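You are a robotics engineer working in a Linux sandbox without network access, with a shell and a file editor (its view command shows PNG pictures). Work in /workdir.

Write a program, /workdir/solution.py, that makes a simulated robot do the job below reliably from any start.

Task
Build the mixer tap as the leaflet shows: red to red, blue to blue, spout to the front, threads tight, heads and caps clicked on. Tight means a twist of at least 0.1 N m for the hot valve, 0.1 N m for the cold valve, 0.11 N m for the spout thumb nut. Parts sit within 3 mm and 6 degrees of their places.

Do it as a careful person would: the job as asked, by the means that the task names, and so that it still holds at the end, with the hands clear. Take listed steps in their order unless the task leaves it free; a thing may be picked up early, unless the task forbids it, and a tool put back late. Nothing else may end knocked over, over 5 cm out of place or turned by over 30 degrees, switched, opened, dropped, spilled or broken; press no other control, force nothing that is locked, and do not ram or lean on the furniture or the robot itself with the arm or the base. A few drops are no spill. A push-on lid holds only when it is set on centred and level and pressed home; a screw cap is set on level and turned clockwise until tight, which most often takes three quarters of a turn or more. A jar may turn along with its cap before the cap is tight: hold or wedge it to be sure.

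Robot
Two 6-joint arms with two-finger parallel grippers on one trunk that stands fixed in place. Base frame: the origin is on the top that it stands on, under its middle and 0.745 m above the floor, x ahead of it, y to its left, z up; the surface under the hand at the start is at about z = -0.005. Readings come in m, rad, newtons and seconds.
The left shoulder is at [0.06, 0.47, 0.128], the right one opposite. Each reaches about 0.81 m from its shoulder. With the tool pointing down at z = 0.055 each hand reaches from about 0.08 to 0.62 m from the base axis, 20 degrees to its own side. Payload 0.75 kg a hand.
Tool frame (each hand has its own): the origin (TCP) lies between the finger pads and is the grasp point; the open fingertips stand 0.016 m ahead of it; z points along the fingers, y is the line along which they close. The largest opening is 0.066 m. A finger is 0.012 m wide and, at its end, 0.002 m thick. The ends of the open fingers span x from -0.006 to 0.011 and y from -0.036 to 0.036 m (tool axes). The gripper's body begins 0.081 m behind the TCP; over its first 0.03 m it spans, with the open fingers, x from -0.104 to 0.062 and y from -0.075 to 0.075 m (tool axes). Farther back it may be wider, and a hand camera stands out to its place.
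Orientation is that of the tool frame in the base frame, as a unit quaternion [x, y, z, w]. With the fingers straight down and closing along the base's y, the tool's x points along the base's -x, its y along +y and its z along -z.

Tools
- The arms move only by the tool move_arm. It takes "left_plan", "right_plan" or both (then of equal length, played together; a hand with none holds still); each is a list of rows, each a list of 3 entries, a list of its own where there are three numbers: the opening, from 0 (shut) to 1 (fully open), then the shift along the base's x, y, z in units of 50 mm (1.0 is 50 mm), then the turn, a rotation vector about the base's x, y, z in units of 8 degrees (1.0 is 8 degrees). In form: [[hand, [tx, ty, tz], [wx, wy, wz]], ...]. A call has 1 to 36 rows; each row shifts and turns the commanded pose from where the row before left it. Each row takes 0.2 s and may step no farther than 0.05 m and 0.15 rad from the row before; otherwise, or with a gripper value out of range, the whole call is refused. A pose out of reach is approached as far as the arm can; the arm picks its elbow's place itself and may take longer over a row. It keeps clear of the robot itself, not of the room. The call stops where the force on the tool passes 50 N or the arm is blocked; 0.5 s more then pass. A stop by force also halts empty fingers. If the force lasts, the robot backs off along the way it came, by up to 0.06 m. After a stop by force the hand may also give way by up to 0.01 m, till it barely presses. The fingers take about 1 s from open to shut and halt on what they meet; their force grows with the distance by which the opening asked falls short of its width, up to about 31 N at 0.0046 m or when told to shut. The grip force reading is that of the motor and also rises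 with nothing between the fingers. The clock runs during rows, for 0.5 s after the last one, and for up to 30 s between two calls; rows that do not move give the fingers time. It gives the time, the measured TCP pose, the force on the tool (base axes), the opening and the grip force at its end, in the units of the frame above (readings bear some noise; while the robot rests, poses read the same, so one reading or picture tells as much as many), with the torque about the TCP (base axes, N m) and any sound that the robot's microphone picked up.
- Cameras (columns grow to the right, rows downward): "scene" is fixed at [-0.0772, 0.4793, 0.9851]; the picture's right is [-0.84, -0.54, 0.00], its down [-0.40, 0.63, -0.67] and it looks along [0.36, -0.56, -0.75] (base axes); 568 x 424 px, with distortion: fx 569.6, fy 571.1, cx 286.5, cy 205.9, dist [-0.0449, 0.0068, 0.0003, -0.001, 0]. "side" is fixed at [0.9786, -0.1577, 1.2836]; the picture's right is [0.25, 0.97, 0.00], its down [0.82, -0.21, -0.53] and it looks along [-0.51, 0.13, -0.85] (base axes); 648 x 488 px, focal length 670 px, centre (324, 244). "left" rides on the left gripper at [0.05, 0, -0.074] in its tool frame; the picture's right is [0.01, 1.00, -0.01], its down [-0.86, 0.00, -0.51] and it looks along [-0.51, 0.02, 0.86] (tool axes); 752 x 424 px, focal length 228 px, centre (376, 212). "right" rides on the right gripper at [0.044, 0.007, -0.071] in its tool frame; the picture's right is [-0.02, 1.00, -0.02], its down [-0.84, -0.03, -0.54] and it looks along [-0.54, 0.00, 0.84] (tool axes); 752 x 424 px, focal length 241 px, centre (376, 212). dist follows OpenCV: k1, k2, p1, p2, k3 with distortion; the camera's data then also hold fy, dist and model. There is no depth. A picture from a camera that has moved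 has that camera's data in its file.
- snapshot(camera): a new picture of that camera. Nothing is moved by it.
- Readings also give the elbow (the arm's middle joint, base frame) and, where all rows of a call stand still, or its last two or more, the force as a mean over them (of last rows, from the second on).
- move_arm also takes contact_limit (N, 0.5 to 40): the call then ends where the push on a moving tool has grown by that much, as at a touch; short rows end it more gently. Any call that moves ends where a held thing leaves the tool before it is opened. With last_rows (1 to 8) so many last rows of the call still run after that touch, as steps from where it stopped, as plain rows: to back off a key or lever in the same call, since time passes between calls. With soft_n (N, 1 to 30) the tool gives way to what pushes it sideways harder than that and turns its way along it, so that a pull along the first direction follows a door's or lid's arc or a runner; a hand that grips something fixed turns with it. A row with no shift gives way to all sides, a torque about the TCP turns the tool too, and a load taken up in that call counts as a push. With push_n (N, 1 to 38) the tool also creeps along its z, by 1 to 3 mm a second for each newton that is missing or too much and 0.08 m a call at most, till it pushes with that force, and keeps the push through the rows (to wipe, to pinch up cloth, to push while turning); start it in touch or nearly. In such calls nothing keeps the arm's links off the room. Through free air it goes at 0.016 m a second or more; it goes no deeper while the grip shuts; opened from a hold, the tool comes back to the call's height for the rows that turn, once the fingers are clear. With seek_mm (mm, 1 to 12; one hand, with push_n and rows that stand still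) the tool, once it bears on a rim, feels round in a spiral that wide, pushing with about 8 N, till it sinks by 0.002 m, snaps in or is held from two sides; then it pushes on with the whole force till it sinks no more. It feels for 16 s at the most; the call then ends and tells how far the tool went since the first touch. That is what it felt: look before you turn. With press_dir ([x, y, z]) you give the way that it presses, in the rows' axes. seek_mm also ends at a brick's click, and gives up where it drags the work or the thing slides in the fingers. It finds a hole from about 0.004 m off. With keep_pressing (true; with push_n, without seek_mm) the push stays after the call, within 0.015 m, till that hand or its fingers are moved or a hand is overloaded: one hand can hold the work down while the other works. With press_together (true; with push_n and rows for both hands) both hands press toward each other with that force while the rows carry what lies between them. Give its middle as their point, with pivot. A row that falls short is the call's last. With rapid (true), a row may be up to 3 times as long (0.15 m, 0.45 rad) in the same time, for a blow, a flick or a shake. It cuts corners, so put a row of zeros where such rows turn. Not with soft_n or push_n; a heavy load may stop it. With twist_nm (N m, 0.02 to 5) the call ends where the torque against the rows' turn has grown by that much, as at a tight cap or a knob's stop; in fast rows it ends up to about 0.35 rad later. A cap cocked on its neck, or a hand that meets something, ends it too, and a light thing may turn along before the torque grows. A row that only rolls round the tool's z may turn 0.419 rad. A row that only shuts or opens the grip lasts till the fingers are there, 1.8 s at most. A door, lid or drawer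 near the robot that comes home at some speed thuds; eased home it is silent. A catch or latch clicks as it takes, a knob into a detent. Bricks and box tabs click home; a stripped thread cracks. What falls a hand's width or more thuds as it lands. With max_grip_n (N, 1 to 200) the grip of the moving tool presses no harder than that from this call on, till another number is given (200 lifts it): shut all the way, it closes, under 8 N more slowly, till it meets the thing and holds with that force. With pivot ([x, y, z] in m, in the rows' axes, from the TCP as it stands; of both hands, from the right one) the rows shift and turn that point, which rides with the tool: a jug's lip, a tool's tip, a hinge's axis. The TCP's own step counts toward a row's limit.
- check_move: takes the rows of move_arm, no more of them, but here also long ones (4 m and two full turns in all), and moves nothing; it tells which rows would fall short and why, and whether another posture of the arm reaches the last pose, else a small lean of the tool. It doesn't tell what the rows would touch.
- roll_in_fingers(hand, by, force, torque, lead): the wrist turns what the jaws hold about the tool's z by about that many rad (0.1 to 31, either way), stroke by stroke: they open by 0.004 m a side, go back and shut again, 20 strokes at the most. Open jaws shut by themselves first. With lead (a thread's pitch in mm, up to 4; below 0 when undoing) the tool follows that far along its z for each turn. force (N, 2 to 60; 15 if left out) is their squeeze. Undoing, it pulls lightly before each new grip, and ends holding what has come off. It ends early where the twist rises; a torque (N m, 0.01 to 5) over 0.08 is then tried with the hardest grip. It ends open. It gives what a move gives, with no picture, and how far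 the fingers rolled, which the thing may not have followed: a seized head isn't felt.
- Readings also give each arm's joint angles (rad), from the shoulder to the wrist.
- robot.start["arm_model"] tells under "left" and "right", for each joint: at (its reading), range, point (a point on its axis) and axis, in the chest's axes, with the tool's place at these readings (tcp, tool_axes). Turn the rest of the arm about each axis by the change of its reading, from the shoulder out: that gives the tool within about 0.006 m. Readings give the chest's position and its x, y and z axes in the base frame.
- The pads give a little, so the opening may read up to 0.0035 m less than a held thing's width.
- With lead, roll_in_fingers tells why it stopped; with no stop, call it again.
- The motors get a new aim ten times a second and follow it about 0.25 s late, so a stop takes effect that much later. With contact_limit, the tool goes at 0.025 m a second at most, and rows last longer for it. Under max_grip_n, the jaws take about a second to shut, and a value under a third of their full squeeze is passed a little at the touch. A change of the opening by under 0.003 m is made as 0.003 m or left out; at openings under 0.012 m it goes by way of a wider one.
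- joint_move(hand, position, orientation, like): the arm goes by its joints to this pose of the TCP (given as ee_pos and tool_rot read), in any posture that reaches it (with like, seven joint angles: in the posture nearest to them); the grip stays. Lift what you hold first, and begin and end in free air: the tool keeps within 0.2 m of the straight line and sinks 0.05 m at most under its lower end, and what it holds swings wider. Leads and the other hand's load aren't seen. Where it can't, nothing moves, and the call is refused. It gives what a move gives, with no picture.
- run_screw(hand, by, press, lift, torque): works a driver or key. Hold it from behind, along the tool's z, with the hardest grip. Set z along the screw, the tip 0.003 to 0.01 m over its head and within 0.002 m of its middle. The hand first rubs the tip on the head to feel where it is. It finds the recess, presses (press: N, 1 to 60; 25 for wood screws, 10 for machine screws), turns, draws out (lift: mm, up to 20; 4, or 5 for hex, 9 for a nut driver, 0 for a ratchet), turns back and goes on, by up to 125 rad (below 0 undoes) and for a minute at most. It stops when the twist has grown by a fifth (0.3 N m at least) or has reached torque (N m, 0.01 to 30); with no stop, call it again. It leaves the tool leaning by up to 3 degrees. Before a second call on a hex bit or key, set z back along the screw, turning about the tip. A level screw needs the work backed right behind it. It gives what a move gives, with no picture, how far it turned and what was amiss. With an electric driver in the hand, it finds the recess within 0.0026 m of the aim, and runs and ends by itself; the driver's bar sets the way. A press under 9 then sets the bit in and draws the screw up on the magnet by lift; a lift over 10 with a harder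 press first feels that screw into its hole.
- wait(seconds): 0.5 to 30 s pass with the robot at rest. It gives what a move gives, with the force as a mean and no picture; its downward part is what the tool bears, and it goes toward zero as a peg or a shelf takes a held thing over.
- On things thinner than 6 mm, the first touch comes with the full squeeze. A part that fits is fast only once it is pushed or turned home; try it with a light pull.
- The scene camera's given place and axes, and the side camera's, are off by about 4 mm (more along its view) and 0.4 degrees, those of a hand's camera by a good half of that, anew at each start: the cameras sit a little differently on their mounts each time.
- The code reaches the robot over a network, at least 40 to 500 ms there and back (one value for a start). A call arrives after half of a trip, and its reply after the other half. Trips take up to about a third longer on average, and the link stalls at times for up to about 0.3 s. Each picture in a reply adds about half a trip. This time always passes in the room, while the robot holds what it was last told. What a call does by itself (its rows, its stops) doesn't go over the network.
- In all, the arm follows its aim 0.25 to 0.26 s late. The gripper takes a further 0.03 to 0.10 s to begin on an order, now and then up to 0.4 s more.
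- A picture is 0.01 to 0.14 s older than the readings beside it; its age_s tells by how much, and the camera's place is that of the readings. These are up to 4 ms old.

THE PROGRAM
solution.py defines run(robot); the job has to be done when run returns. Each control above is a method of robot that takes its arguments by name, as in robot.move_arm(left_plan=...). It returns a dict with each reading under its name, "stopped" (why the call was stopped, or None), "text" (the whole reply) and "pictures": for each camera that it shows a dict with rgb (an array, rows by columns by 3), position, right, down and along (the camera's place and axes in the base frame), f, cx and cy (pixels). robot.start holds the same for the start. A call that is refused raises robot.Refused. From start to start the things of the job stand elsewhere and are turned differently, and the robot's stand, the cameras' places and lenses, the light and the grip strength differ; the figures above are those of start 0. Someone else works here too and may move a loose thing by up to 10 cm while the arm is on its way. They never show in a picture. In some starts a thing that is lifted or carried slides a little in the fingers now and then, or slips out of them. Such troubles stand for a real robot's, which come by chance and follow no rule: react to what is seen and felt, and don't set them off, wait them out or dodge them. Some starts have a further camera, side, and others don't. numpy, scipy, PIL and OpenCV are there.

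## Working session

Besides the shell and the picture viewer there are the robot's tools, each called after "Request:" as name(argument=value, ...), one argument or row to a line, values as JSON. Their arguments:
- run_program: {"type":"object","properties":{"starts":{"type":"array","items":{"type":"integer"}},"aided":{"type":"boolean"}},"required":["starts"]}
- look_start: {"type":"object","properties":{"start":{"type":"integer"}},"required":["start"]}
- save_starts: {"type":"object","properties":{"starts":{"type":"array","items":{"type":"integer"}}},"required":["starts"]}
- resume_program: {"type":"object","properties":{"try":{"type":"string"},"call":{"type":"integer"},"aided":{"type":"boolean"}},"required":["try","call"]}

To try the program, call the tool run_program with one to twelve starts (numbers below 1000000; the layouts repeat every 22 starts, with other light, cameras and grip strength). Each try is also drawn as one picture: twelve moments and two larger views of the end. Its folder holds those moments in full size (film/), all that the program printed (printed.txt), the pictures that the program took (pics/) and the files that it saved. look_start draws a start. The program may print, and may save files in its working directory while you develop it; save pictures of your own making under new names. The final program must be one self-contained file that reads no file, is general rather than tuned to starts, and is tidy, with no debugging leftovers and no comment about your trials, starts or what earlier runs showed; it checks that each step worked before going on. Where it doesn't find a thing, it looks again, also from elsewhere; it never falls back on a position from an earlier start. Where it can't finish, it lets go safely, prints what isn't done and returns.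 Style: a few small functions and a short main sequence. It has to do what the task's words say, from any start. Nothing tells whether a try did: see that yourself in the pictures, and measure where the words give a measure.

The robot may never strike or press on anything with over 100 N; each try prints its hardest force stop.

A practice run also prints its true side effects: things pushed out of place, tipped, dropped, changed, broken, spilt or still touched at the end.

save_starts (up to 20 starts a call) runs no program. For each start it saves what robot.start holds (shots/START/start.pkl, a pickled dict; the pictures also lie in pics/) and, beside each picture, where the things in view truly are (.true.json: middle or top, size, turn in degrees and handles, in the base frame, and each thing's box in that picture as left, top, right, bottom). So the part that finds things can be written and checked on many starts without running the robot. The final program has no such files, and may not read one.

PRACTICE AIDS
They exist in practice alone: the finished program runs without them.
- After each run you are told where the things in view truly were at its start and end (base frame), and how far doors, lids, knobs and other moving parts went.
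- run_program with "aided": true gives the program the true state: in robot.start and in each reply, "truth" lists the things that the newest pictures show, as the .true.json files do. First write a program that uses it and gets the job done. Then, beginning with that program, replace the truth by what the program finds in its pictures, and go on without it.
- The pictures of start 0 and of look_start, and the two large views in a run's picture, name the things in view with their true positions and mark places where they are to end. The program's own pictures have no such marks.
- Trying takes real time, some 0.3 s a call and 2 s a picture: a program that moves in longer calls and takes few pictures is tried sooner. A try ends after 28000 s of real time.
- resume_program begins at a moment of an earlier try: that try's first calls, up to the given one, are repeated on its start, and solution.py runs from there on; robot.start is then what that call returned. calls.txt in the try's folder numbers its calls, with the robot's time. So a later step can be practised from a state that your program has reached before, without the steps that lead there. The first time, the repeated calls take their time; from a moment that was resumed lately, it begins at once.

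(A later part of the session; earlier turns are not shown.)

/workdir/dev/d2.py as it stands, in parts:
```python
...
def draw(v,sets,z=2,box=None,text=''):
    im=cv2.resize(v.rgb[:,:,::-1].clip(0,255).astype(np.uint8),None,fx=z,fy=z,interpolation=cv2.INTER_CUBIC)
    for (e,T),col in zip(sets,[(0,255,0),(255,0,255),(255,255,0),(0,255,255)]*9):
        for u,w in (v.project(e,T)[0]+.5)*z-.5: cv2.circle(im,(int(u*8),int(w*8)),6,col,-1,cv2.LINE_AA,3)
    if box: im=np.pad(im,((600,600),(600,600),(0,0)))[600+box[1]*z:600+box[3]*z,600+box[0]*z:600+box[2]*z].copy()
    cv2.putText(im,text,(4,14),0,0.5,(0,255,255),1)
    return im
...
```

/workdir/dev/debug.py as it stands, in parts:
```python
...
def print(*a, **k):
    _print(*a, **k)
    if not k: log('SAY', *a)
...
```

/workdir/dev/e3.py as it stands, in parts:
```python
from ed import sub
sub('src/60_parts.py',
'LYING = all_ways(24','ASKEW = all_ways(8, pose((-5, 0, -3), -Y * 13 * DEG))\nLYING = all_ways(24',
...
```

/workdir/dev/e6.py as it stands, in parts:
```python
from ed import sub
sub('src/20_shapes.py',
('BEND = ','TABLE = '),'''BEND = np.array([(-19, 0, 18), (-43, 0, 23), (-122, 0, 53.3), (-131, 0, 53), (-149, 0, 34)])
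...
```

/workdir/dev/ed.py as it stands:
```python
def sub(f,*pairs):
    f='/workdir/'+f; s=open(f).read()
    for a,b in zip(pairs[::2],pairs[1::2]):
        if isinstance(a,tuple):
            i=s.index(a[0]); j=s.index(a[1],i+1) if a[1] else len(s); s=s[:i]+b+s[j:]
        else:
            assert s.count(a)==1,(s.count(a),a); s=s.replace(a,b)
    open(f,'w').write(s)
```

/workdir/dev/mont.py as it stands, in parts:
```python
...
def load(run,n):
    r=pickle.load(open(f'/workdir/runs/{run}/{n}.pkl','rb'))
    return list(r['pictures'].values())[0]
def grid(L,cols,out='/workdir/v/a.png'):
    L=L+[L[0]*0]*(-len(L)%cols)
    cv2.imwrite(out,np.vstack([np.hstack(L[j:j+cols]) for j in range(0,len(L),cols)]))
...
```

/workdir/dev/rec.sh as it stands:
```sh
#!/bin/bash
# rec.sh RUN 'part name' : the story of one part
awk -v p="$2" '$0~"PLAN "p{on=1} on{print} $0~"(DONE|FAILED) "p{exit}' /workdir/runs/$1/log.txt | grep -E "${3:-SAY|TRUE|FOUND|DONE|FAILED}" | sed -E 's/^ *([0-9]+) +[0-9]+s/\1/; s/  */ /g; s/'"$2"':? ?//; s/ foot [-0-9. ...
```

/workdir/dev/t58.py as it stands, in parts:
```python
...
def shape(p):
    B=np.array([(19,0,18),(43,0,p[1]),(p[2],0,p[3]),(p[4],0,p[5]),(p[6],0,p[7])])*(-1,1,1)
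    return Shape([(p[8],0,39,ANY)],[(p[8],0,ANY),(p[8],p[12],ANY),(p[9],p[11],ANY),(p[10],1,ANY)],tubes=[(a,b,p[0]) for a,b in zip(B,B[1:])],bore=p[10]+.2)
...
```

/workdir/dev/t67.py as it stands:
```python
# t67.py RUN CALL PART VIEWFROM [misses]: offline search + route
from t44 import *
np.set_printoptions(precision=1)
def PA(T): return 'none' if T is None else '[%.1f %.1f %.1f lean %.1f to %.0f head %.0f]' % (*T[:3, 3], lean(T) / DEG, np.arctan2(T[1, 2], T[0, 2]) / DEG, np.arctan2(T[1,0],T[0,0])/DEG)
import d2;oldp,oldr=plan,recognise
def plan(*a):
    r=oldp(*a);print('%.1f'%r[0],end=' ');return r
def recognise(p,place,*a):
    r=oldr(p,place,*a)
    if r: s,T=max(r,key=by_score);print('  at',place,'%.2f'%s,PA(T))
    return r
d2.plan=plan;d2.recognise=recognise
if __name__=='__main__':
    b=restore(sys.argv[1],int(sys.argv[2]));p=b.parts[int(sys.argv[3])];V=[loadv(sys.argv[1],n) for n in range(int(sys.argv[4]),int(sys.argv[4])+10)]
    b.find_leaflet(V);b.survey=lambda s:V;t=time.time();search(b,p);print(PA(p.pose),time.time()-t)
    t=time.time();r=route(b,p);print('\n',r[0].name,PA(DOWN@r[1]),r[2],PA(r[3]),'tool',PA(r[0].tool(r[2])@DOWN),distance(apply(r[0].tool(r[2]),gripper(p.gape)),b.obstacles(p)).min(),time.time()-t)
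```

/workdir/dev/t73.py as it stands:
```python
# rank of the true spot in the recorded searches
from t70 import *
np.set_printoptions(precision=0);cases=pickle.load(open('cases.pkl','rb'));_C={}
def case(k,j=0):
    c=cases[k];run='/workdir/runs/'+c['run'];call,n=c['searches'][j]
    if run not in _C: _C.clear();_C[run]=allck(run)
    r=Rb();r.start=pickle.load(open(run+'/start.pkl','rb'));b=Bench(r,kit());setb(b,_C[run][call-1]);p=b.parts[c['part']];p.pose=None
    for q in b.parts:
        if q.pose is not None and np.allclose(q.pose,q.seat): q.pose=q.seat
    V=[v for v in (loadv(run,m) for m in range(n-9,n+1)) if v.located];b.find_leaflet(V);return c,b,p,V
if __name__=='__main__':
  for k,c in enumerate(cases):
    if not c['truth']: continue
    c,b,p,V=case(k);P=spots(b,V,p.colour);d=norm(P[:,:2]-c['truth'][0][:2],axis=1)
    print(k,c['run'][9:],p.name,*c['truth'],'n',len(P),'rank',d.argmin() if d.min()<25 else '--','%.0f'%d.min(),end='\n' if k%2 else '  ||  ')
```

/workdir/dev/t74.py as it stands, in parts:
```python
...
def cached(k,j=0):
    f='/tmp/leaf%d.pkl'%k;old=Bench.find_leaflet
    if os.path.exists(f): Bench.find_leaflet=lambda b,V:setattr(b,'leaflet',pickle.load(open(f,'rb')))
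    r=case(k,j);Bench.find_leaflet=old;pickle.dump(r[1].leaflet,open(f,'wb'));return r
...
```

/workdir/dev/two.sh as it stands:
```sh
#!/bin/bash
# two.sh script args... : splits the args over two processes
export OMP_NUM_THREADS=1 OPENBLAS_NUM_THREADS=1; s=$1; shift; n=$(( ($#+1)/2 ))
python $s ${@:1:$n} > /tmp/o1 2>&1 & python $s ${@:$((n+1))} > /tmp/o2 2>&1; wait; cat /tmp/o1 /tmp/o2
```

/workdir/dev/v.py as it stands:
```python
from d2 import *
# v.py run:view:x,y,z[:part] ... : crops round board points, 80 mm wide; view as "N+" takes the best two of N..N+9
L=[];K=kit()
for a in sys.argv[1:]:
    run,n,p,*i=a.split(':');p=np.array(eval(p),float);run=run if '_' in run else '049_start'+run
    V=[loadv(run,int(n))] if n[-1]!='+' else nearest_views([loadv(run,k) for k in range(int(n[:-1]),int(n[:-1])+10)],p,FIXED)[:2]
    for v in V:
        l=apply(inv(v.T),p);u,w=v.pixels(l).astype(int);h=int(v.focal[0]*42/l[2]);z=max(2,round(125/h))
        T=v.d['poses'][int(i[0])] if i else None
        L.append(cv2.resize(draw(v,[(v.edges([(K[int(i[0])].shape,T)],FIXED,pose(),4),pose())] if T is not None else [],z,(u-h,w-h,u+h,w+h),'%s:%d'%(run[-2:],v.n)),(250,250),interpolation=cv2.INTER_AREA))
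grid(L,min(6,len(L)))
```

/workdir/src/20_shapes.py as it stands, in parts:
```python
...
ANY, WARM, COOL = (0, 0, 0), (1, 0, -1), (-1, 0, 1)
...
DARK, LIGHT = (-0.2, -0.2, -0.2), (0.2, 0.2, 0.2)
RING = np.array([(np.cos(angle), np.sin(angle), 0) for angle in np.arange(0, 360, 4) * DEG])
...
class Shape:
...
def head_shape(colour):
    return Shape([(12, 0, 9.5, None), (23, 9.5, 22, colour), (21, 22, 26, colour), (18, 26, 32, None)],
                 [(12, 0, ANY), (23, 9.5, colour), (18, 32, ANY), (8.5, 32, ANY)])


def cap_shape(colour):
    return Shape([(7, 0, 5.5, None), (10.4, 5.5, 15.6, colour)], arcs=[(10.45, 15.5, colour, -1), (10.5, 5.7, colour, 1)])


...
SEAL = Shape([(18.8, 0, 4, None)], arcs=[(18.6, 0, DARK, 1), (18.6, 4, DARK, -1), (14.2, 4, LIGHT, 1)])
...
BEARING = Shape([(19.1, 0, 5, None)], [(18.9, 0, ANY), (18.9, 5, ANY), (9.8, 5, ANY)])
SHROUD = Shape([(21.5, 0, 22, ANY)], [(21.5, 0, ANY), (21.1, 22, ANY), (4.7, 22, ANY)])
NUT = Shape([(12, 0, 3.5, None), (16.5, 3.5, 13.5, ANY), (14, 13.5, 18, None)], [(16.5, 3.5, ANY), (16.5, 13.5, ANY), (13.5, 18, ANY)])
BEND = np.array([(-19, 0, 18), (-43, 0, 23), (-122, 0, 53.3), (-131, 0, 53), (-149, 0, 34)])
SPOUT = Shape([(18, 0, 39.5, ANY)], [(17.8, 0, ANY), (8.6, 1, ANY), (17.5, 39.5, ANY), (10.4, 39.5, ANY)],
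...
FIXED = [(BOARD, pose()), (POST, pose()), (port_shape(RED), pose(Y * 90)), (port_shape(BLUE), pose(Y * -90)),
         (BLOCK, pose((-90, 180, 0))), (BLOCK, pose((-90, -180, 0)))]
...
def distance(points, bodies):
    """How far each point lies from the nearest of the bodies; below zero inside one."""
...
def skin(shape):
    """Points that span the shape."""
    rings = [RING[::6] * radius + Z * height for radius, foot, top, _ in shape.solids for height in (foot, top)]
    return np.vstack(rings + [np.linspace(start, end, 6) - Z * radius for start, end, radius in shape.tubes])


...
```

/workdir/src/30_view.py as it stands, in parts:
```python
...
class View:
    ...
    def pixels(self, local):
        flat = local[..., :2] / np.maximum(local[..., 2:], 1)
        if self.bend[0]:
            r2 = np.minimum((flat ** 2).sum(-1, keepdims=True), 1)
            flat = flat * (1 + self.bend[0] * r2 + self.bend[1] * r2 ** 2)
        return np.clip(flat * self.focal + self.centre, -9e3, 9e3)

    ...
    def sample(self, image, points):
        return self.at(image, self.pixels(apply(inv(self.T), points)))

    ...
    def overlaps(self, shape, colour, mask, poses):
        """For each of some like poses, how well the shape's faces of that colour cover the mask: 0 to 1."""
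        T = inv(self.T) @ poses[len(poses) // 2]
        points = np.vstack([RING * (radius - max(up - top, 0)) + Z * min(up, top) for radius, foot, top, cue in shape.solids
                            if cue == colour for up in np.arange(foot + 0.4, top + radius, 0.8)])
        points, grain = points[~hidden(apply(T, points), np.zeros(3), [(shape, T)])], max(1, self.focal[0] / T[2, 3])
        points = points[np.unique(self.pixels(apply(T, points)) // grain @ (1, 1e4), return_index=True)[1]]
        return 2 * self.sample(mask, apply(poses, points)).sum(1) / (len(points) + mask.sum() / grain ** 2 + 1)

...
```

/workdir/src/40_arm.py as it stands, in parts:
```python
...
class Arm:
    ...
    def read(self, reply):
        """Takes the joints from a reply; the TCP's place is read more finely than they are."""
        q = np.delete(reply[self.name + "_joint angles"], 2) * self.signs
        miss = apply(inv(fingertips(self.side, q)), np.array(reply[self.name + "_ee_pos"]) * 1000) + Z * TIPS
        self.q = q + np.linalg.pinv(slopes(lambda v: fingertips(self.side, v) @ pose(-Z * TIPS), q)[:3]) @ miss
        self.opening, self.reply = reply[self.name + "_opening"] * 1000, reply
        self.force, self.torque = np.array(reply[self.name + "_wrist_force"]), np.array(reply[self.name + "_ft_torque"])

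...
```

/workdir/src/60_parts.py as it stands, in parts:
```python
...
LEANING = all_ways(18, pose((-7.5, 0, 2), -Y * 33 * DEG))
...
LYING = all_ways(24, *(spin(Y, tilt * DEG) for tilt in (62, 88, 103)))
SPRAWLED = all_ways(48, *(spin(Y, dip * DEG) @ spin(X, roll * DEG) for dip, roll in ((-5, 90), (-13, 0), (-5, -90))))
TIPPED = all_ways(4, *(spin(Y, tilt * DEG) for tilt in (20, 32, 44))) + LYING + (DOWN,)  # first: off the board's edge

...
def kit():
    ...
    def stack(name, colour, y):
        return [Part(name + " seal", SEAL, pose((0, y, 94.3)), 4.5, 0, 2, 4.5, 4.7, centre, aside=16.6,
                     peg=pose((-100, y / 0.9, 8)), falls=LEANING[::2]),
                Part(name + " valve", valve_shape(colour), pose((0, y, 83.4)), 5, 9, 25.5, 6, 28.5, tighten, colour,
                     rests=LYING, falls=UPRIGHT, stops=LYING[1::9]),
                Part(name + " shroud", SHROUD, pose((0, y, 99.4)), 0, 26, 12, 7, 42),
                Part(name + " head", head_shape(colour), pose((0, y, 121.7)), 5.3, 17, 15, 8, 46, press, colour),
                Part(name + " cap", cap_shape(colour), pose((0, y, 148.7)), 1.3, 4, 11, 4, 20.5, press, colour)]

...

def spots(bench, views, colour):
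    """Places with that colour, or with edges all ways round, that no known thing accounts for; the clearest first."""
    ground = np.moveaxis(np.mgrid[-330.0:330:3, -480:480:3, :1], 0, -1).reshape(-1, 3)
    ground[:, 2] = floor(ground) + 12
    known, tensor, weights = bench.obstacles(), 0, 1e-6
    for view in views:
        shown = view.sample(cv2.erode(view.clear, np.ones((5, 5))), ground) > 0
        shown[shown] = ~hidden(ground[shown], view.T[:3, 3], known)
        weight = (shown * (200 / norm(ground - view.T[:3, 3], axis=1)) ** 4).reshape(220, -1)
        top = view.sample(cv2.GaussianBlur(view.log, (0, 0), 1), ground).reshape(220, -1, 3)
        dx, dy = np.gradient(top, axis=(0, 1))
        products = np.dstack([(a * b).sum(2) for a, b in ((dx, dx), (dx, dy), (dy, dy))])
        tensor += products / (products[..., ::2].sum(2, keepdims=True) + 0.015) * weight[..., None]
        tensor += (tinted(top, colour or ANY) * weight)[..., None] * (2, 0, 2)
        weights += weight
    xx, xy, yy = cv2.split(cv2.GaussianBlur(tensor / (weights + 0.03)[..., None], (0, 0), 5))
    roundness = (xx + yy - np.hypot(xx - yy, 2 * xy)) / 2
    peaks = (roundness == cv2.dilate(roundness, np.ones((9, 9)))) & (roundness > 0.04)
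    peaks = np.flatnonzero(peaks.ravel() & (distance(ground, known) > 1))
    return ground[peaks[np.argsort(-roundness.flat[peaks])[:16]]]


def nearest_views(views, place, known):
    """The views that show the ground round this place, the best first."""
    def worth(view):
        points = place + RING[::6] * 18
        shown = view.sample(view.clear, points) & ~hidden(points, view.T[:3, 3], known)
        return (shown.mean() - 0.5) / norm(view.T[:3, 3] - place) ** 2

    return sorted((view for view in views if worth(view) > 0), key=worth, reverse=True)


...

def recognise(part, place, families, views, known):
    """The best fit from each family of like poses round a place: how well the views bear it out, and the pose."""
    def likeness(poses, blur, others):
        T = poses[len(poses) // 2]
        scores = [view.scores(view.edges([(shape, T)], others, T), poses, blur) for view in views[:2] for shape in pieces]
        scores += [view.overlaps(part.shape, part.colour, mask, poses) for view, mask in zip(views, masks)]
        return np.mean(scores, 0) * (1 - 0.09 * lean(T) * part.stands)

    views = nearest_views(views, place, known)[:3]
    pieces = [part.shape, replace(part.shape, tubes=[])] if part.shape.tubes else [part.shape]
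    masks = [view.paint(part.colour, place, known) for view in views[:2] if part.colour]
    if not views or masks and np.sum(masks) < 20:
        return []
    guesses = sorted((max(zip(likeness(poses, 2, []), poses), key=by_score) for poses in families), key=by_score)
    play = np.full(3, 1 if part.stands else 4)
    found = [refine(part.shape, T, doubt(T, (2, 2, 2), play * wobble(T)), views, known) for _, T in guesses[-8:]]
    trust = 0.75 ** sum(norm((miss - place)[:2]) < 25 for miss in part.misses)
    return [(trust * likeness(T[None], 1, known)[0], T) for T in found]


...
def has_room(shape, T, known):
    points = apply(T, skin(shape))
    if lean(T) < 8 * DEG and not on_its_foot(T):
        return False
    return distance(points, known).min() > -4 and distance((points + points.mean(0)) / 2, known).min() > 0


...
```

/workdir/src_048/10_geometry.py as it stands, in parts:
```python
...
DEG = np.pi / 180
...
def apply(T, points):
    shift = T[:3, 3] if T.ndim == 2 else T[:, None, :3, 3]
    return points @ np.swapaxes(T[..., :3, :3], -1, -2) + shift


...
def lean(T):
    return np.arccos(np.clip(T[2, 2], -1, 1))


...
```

View /workdir/v/a.png

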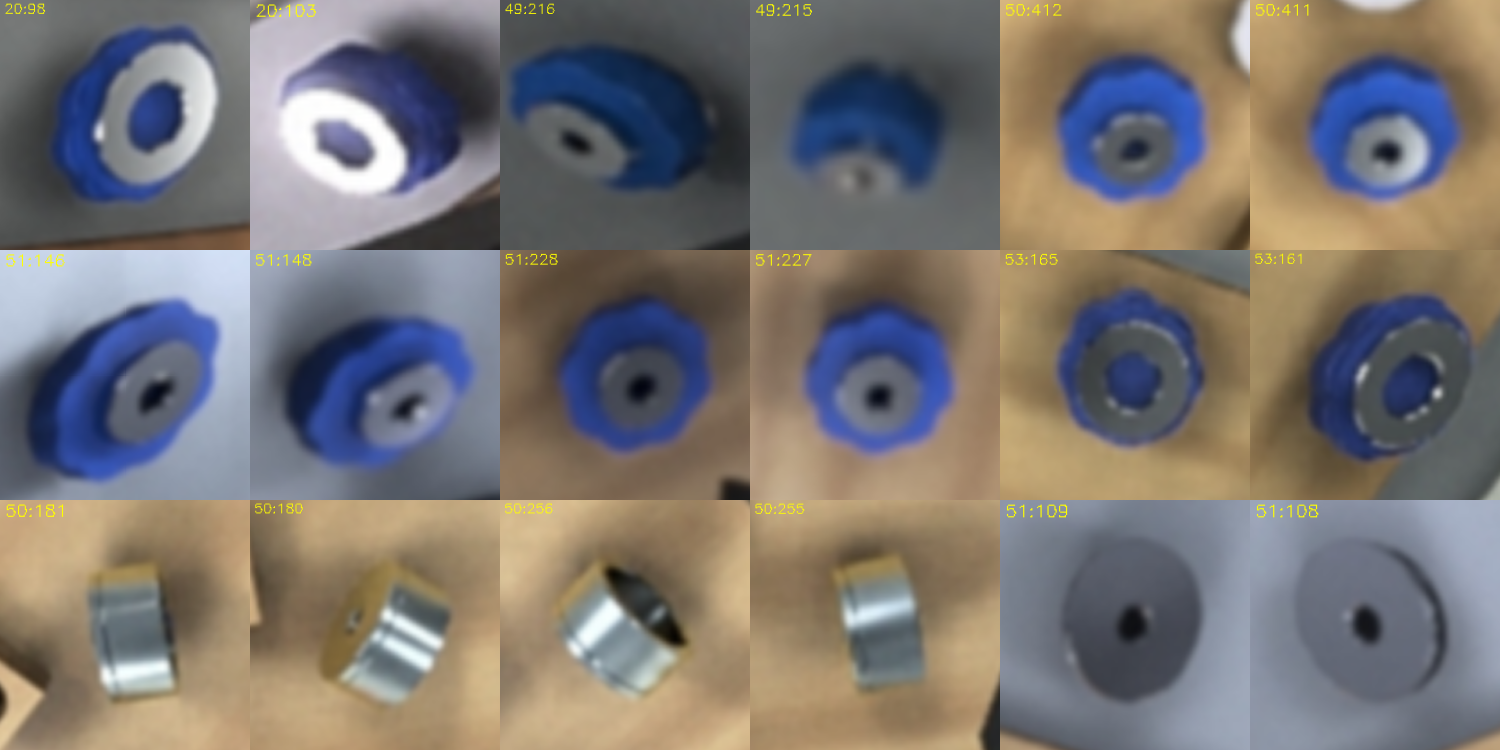

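```bash
cd /workdir/dev && python - <<'E'
from ed import sub
sub('src/20_shapes.py','[(12, 0, ANY), (23, 9.5, colour), (18, 32, ANY), (8.5, 32, ANY)])','[(3.9, 0, DARK), (12, 0, ANY), (23, 9.5, colour), (18, 32, ANY), (8.5, 32, ANY)])',
'[(21.5, 0, ANY), (21.1, 22, ANY), (4.7, 22, ANY)]','[(18.8, 0, DARK), (21.5, 0, ANY), (21.1, 22, ANY), (4.7, 22, ANY)]',
'(14, 13.5, 18, None)], [(16.5, 3.5, ANY),','(14, 13.5, 18, None)],\n            [(8.5, 0, DARK), (16.5, 3.5, ANY),')
sub('src/30_view.py',('        points = np.vstack([RING * (radius - max(up - top','        points, grain'),'''        points = np.vstack([RING * min(radius, radius + top - up, radius + up - foot) + Z * up.clip(foot, top)
                            for radius, foot, top, cue in shape.solids if cue == colour
                            for up in np.arange(foot - radius, top + radius, 0.8)])
''')
sub('src/60_parts.py','(1 - 0.09 * lean(T) * part.stands)','(1 - 0.1 * (part.stands and lean(T) > 10 * DEG))',
'    return distance(points, known).min() > -4 and distance((points + points.mean(0)) / 2, known).min() > 0',
'    return distance(points, known).min() > -4 and (shape is SEAL or distance((points + points.mean(0)) / 2, known).min() > 0)',
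"TIPPED = ","TILTED = LEANING[::2] + LYING[1:36:3] + LYING[::6]\nTIPPED = ",
"8)), falls=LEANING[::2]),\n                Part","8)), falls=TILTED),\n                Part","8)), falls=LEANING[::2]),\n        Part","8)), falls=TILTED),\n        Part")
E
time ./two.sh t74.py 0 17 29 30 43 51 53 37 38 40 54 7 28 49 11 14 23 24 34 20 18 31
```

```text
0 cold head [169.4  46.8   4.3] 0 OK  true 0.77 [171.7  45.4   4.1] 0 false 0.51 [171.7  49.7   4.7] 32 10s
17 hot head [245.2 431.7  12.6] 90 OK  true 0.61 [246.8 436.8  11.5] 87 false - 9s
29 cold head [ 280.1 -280.1    4.1] 180 BAD true - false 0.62 [ 269.  -284.2    7.4] 19 8s
30 cold head [ 60.8 -87.5  19.6] 22 OK  true 0.69 [ 60.3 -88.3  18.9] 21 false 0.57 [ 62.  -88.1  17.7] 0 9s
43 cold head [ -14. -216.   16.] 180 BAD true 0.61 [ -14.5 -215.6   16.3] 178 false 0.67 [ -14.5 -216.4   16.8] 18 9s
51 cold head [-258.  -97.    4.] 180 BAD true 0.54 [-255.6  -93.2    4.1] 178 false 0.58 [-255.3  -92.7    2.8] 0 16s
53 cold head [  59.6 -238.9   15.5] 180 BAD true 0.61 [  59.6 -239.4   16. ] 179 false 0.63 [  58.6 -239.9   17.2] 18 9s
37 hot shroud [-65.8 235.5  21.4] 90 BAD true - false 0.63 [152.  165.4   7. ] 21 10s
38 hot shroud [-61.8 235.7  21.4] 90 BAD true 0.33 [-61.3 241.7  22.8] 105 false 0.63 [161.3 254.7   5.3] 17 11s
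40 hot shroud [-48.8 247.1  21.4] 90 OK  true 0.45 [-49.3 245.7  21.9] 87 false 0.40 [-56.5 249.4  19.5] 21 10s
54 hot cap [-150.8   16.1   -1.1] 90 BAD true - false 0.71 [-152.7   15.1   -1.8] 63 9s
7 cold cap [-101.6   -5.3    7.5] 0 OK  true 0.82 [-103.2   -5.7    7.2] 0 false 0.78 [-101.9   -6.     8. ] 33 7s
28 hot shroud [ 21.6 147.3  11.3] 0 OK  true 0.75 [ 22.7 147.   10.8] 0 false 0.46 [ 24.9 147.4  23.7] 33 10s
49 cold shroud [   8.4 -341.5   -1.1] 0 OK  true 0.72 [   8.7 -342.9   -1.1] 0 false 0.55 [  10.5 -342.2    6.8] 31 11s
11 cold seal [-88.3 -86.3  11.6] 30 BAD true 0.94 [-88.  -87.4  11.3] 31 noroom false 0.36 [-98.7 -99.7   9.4] 0 noroom 7s
14 cold seal [-54.2 -84.6  19.8] 90 BAD true - false 0.40 [-54.2 -84.6  19.8] 16 7s
23 hot seal [-115.8   94.7   11.3] 30 BAD true 0.88 [-116.7   94.8   10.4] 30 noroom false 0.21 [-97.4 100.   14.6] 22 noroom 7s
24 hot seal [-128.7   75.2   18.6] 90 BAD true - false 0.30 [ 6.2 96.1 95.7] 22 noroom 7s
34 hot seal [87.9 31.1 18.5] 104 BAD true - false 0.31 [-100.2  102.5   12. ] 33 noroom 8s
20 thumb nut [-111.4 -343.8   -2.7] 0 OK  true 0.54 [-111.9 -345.5   -2.4] 0 false 0.48 [-111.7 -345.1   -2.5] 21 10s
18 hot cap [-61.5  12.7   8.5] 0 OK  true 0.67 [-62.1  12.2   7.1] 0 false 0.58 [-62.2   9.   11.1] 32 6s
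31 hot cap [-78.3  37.1   7.2] 0 OK  true 0.86 [-79.1  38.    7.2] 0 false 0.79 [-77.7  37.5   8.3] 32 7sTraceback (most recent call last):
  File "<stdin>", line 9, in <module>
  File "/workdir/dev/ed.py", line 7, in sub
    assert s.count(a)==1,(s.count(a),a); s=s.replace(a,b)
           ^^^^^^^^^^^^^
AssertionError: (0, '8)), falls=LEANING[::2]),\n        Part')

real	1m54.632s
user	3m22.060s
sys	0m1.862s
```

```bash
cd /workdir/dev && python - <<'E'
from ed import sub
sub('src/60_parts.py',' * (1 - 0.09 * lean(T) * part.stands)',' * plausibility(part, T, known)',
'def recognise(','''def plausibility(part, T, known):
    """Most parts stay upright, and none stays tilted unless it is borne on both sides of its middle."""
    if not part.stands or lean(T) < 10 * DEG:
        return 1
    points = apply(T, skin(part.shape))
    gaps = distance(points, known)
    sides = (points[gaps < max(gaps.min(), 0) + 2] - points.mean(0))[:, :2] @ T[:2, 2]
    return 0.9 if sides.min() < 0 < sides.max() else 0.75


def recognise(''',
'    return distance(points, known).min() > -4 and distance((points + points.mean(0)) / 2, known).min() > 0',
'    return distance(points, known).min() > -4 and (shape is SEAL or distance((points + points.mean(0)) / 2, known).min() > 0)',
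"TIPPED = ","TILTED = LEANING[::2] + LYING[::6] + LYING[1:36:3]\nTIPPED = ",
"8)), falls=LEANING[::2]),\n                Part","8)), falls=TILTED),\n                Part","8)), falls=LEANING[::2]),","8)), falls=TILTED),")
E
time ./two.sh t74.py 0 17 29 30 43 51 53 37 38 40 54 7 28 49 11 14 23 24 34 20 18 31; python - <<'E'
import pickle,os
C=pickle.load(open('cases.pkl','rb'))
a=' '.join('%s:%d+:%d,%d,%d'%(C[k]['run'],C[k]['searches'][0][1]-9,*p) for k,p in ((37,(152,165,7)),(38,(161,255,5)),(54,(-151,16,0))))
os.system('python v.py '+a)
E
```

```text
0 cold head [169.4  46.8   4.3] 0 OK  true 0.77 [171.6  45.4   4.1] 0 false 0.47 [171.8  50.1   5.2] 32 12s
17 hot head [245.2 431.7  12.6] 90 OK  true 0.64 [246.2 435.1  12.1] 88 false - 12s
29 cold head [ 280.1 -280.1    4.1] 180 OK  true 0.63 [ 280.6 -284.4    3.5] 178 false 0.62 [ 278.8 -283.9    2.2] 0 9s
30 cold head [ 60.8 -87.5  19.6] 22 OK  true 0.63 [ 58.  -88.4  19.9] 29 false 0.57 [ 62.1 -88.2  17.8] 0 11s
43 cold head [ -14. -216.   16.] 180 OK  true 0.77 [ -14.5 -215.6   16.2] 178 false 0.65 [ -14.6 -215.3   16.2] 0 10s
51 cold head [-258.  -97.    4.] 180 OK  true 0.70 [-255.1  -93.4    4.6] 178 false 0.59 [-256.1  -92.1    1.4] 0 16s
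53 cold head [  59.6 -238.9   15.5] 180 OK  true 0.76 [  59.7 -239.4   16.1] 178 false 0.61 [  58.6 -239.1   17. ] 0 9s
37 hot shroud [-65.8 235.5  21.4] 90 BAD true 0.47 [-62.8 235.1  22. ] 92 false 0.58 [152.  165.4   6.8] 21 11s
38 hot shroud [-61.8 235.7  21.4] 90 BAD true 0.49 [-62.5 234.8  21.9] 89 false 0.62 [165.2 254.8   1.9] 0 11s
40 hot shroud [-48.8 247.1  21.4] 90 OK  true 0.48 [-49.3 245.9  21.8] 88 false 0.37 [-52.6 249.   11.8] 0 11s
54 hot cap [-150.8   16.1   -1.1] 90 BAD true - false 0.71 [-152.6   15.7   -2. ] 63 9s
7 cold cap [-101.6   -5.3    7.5] 0 OK  true 0.82 [-103.2   -5.6    7.1] 0 false 0.73 [-101.4   -5.7    8.2] 44 8s
28 hot shroud [ 21.6 147.3  11.3] 0 OK  true 0.75 [ 22.7 147.   10.9] 0 false 0.43 [ 24.9 147.2  24. ] 33 12s
49 cold shroud [   8.4 -341.5   -1.1] 0 OK  true 0.71 [   8.8 -342.9   -1. ] 0 false 0.44 [   8.9 -343.    -1.5] 178 13s
11 cold seal [-88.3 -86.3  11.6] 30 OK  true 0.94 [-88.  -87.4  11.2] 31 false 0.73 [-89.7 -86.1   1.9] 0 9s
14 cold seal [-54.2 -84.6  19.8] 90 OK  true 0.83 [-53.5 -85.6  19.3] 90 false 0.61 [-38.7 -92.3  17.7] 91 8s
23 hot seal [-115.8   94.7   11.3] 30 OK  true 0.88 [-116.8   94.8   10.7] 31 false 0.75 [-114.7   93.6    1.9] 0 8s
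24 hot seal [-128.7   75.2   18.6] 90 OK  true 0.88 [-128.4   76.9   19.5] 89 false 0.63 [-75.8 179.5  12.6] 51 7s
34 hot seal [87.9 31.1 18.5] 104 BAD true - false 0.50 [ -95.  -158.1   18.4] 81 8s
20 thumb nut [-111.4 -343.8   -2.7] 0 OK  true 0.47 [-112.2 -344.4   -8.2] 0 noroom false 0.44 [-111.7 -344.9   -2.5] 21 10s
18 hot cap [-61.5  12.7   8.5] 0 OK  true 0.66 [-62.1  12.2   7.1] 0 false 0.58 [-62.3  14.4  10.6] 88 6s
31 hot cap [-78.3  37.1   7.2] 0 OK  true 0.86 [-79.2  37.8   7.4] 0 false 0.73 [-77.3  37.7   8.9] 45 6s
real	2m2.924s
user	3m35.932s
sys	0m1.745s
```

View /workdir/v/a.png

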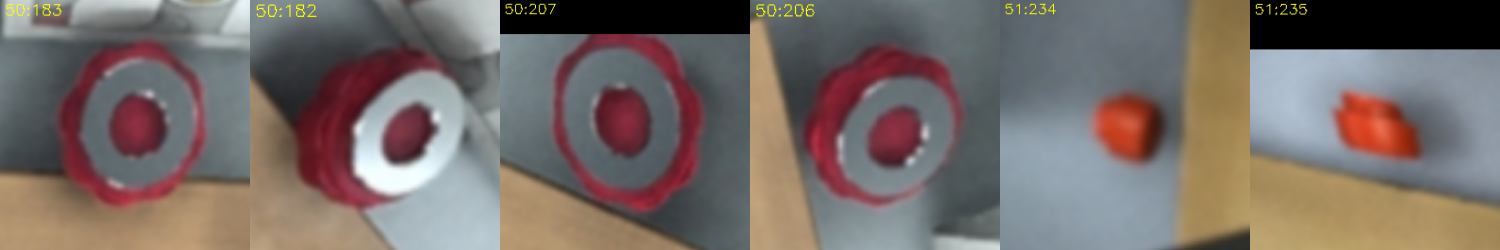

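```bash
cd /workdir/dev && python - <<'E'
from ed import sub
sub('src/20_shapes.py','Shape([(7, 0, 5.5, None), (10.4','Shape([(7, 0, 5.5, colour), (10.4')
E
cat > t75.py <<'E'
from t74 import *
L=[]
for k in (8,33,55,63):
    c,b,p,V=cached(k);P=c['truth'][0];S=spots(b,V,None)
    for v in nearest_views(V,P,FIXED)[:2]:
        l=apply(inv(v.T),P);u,w=v.pixels(l).astype(int);h=int(v.focal[0]*110/l[2])
        for i,s in enumerate(S[:9]): cv2.putText(v.rgb,str(i),tuple(map(int,v.pixels(apply(inv(v.T),s))+(-2,3))),0,.28,(0,255,0),1)
        L.append(cv2.resize(draw(v,[],2,(u-h,w-h,u+h,w+h),'%d:%d'%(k,v.n)),(375,375),interpolation=cv2.INTER_AREA))
grid(L,4)
E
python t75.py; for r in 48 49 50 51 52 53; do echo == $r; ./rec.sh 049_start$r spout "SAY|TRUE|FOUND|DONE|FAILED" 110 | head -9; done
```

```text
== 48
1736 SAY TEST DROP [ 64.1 69.2 206.2]
1740 SAY TEST DROOP
1746 TRUE [-109.4 17.6 249.5] tilt 95 yaw 16
1746 SAY it has turned in the fingers
1816 TRUE [-69.2 0.2 125.4] tilt 2 yaw 0
1822 TRUE [-69.2 0.2 125.4] tilt 2 yaw 0
1822 DONE 
== 49
2040 SAY TEST DROP [ 94.2 66.9 288.7]
2044 SAY TEST DROOP
2050 TRUE [-88.6 15.4 241. ] tilt 108 yaw 5
2050 SAY it has turned in the fingers
2082 SAY it is not where it should be
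2123 FOUND [-0.4 -203.9 4.1 lean 8.5 to -125]
2123 TRUE [ -75.2 -224.5 20.6] tilt 171 yaw 194
2129 TRUE [ -75.2 -224.5 20.6] tilt 171 yaw 194
2129 SAY it is not where it should be
== 50
3342 SAY TEST DROP [101.2 67.9 58.4]
3344 SAY it left the fingers
3387 FOUND [77.7 49.3 18.6 lean 92.4 to -12]
3393 SAY it is not where it should be
3434 FOUND [-149.8 -312.7 11.8 lean 84.1 to -6]
3438 SAY it is not where it should be
3481 FOUND [96.1 -83.1 17.9 lean 94.2 to 22]
3481 SAY no hand can get at it
3523 FOUND [84.9 -103.9 19.6 lean 81.2 to 24]
== 51
1664 SAY TEST DROP [-74.1 -2.7 296.2]
1668 SAY TEST DROOP
1671 TRUE [-111.9 22.6 249.3] tilt 108 yaw 57
1671 SAY it has turned in the fingers
1696 TRUE [ 21.7 248.5 20.4] tilt 170 yaw 186
1696 SAY it is not where it should be
1737 FOUND [87.8 257.3 3.7 lean 11.2 to -17]
1737 TRUE [ 21.7 248.5 20.4] tilt 170 yaw 186
1782 TRUE [51.2 46.6 98.7] tilt 178 yaw 43
== 52
1671 SAY TEST DROP [ 87.7 65.9 279. ]
1678 TRUE [99.1 -4.2 76.2] tilt 1 yaw 90
1678 SAY it left the fingers
1719 FOUND [136.0 36.4 14.7 lean 98.6 to -18]
1719 TRUE [155.9 -10.1 9.4] tilt 138 yaw -84
1719 SAY no hand can get at it
1763 FOUND [-104.6 105.4 6.9 lean 11.2 to 117]
1763 TRUE [155.9 -10.1 9.4] tilt 138 yaw -84
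1770 TRUE [155.9 -10.1 9.4] tilt 138 yaw -84
== 53
1412 SAY TEST DROP [99.7 64.9 56.4]
1416 SAY TEST DROOP
1417 TRUE [100.1 0.7 41.5] tilt 30 yaw 93
1417 SAY it has turned in the fingers
1482 TRUE [-69.5 -1.2 124.7] tilt 2 yaw 1
1488 TRUE [-69.5 -1.2 124.7] tilt 2 yaw 1
1488 DONE 
```

View /workdir/v/a.png

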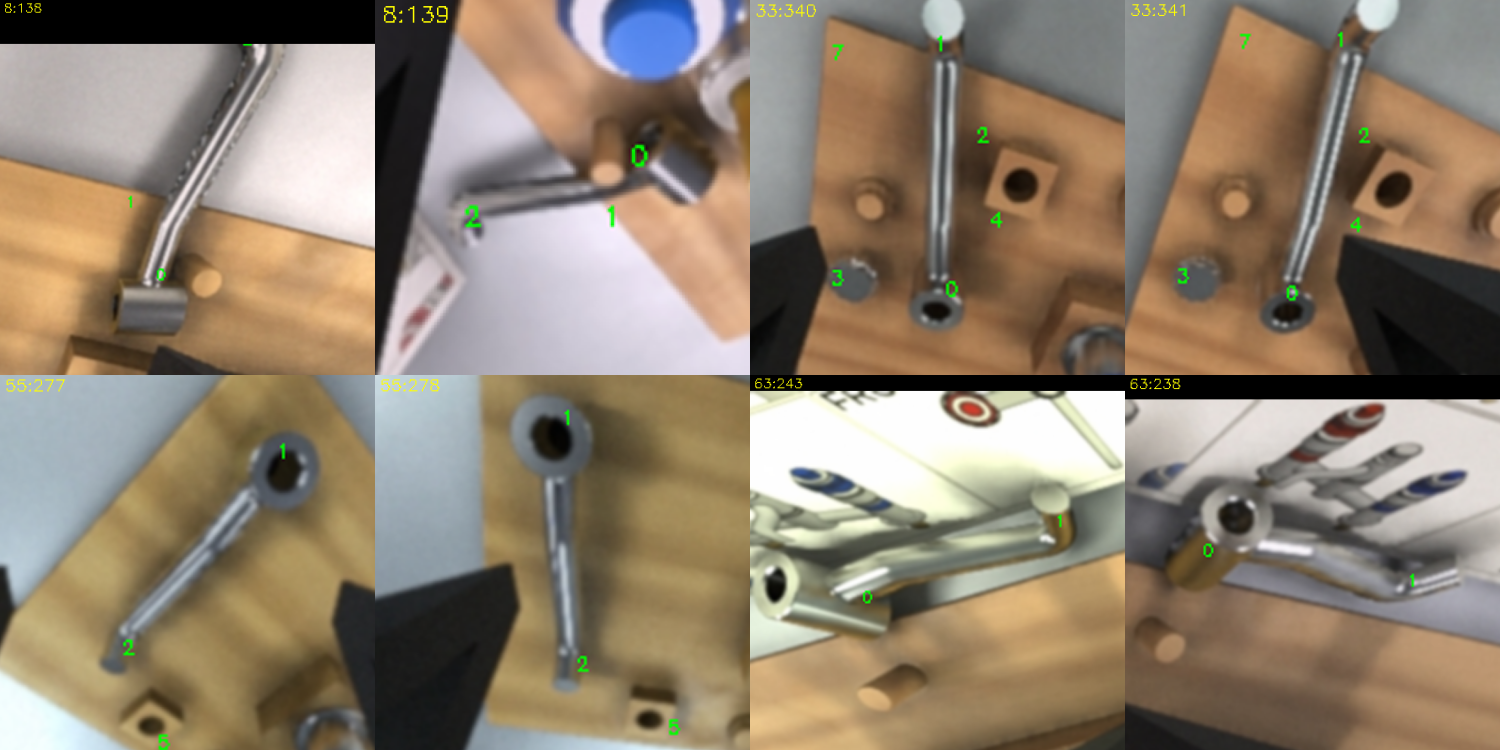

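```bash
cd /workdir/dev && cat > t76.py <<'E'
from t74 import *
import inspect as I
src=open('../src/60_parts.py').read();s=src[src.index('def spots'):src.index('def nearest_views')].replace('-330.0:330:3, -480:480:3','-480.0:330:3, -690:690:3').replace('220','270');exec(s)
L=[]
for k in (16,57,24,34,37,20):
    c,b,p,V=cached(k);P=c['truth'][0];S=spots(b,V,p.colour);d=norm(S[:,:2]-P[:2],axis=1);print(k,d.argmin(),d.min().round(),[tuple(s[:2].astype(int).tolist()) for s in S[:8]],[(v.n,int(norm(v.T[:3,3]-P))) for v in nearest_views(V,P,FIXED)])
    if k in(16,57):
        g=np.moveaxis(np.mgrid[-600.0:450:2,-900:900:2,-12:-11],0,-1)[:,:,0];im=0;W=1e-9
        for v in V:
            w=v.sample(v.clear,g)*(200/norm(g-v.T[:3,3],axis=2))**8*(apply(inv(v.T),g)[...,2]>1);im=im+v.sample(v.rgb,g)*w[...,None];W=W+w
        im=(im/W[...,None])[:,:,::-1].astype(np.uint8).copy();cv2.circle(im,(int(P[1]/2+450),int(P[0]/2+300)),25,(0,255,0));L.append(cv2.resize(im,None,fx=.83,fy=.83))
grid(L,2)
E
python t76.py
```

```text
16 11 30.0 [(-54, -96), (-96, -324), (-105, 21), (90, -126), (-126, 453), (-27, 138), (-51, -234), (6, 144)] [(170, 566), (161, 865), (167, 552), (164, 1031), (163, 1034)]
57 15 189.0 [(147, 234), (57, -309), (123, 288), (-12, 141), (-114, -195), (-108, 114), (78, 126), (12, 147)] [(43, 638), (38, 815), (37, 854)]
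24 3 11.0 [(-57, 183), (-102, -45), (30, 141), (-123, 84), (-66, -180), (39, 198), (81, -129), (69, 162)] [(29, 298), (30, 302), (35, 385), (32, 422), (33, 446), (37, 532)]
34 9 18.0 [(-111, 123), (-66, -189), (-111, -312), (84, 195), (-78, -159), (-33, -129), (105, -231), (-108, -141)] [(17, 323), (22, 354), (26, 369), (20, 419), (23, 448), (19, 464), (24, 492), (21, 344), (25, 459)]
37 1 12.0 [(153, 171), (-57, 243), (-66, -189), (-111, 57), (-111, 120), (96, 15), (-114, -309), (-126, -294)] [(181, 282), (180, 293), (182, 323), (183, 364), (184, 485)]
20 1 5.0 [(-54, -93), (-114, -339), (-108, 48), (-147, 123), (-126, 453), (87, -120), (-63, 96), (-126, -294)] [(340, 297), (339, 334), (334, 627), (333, 590), (336, 784)]
```

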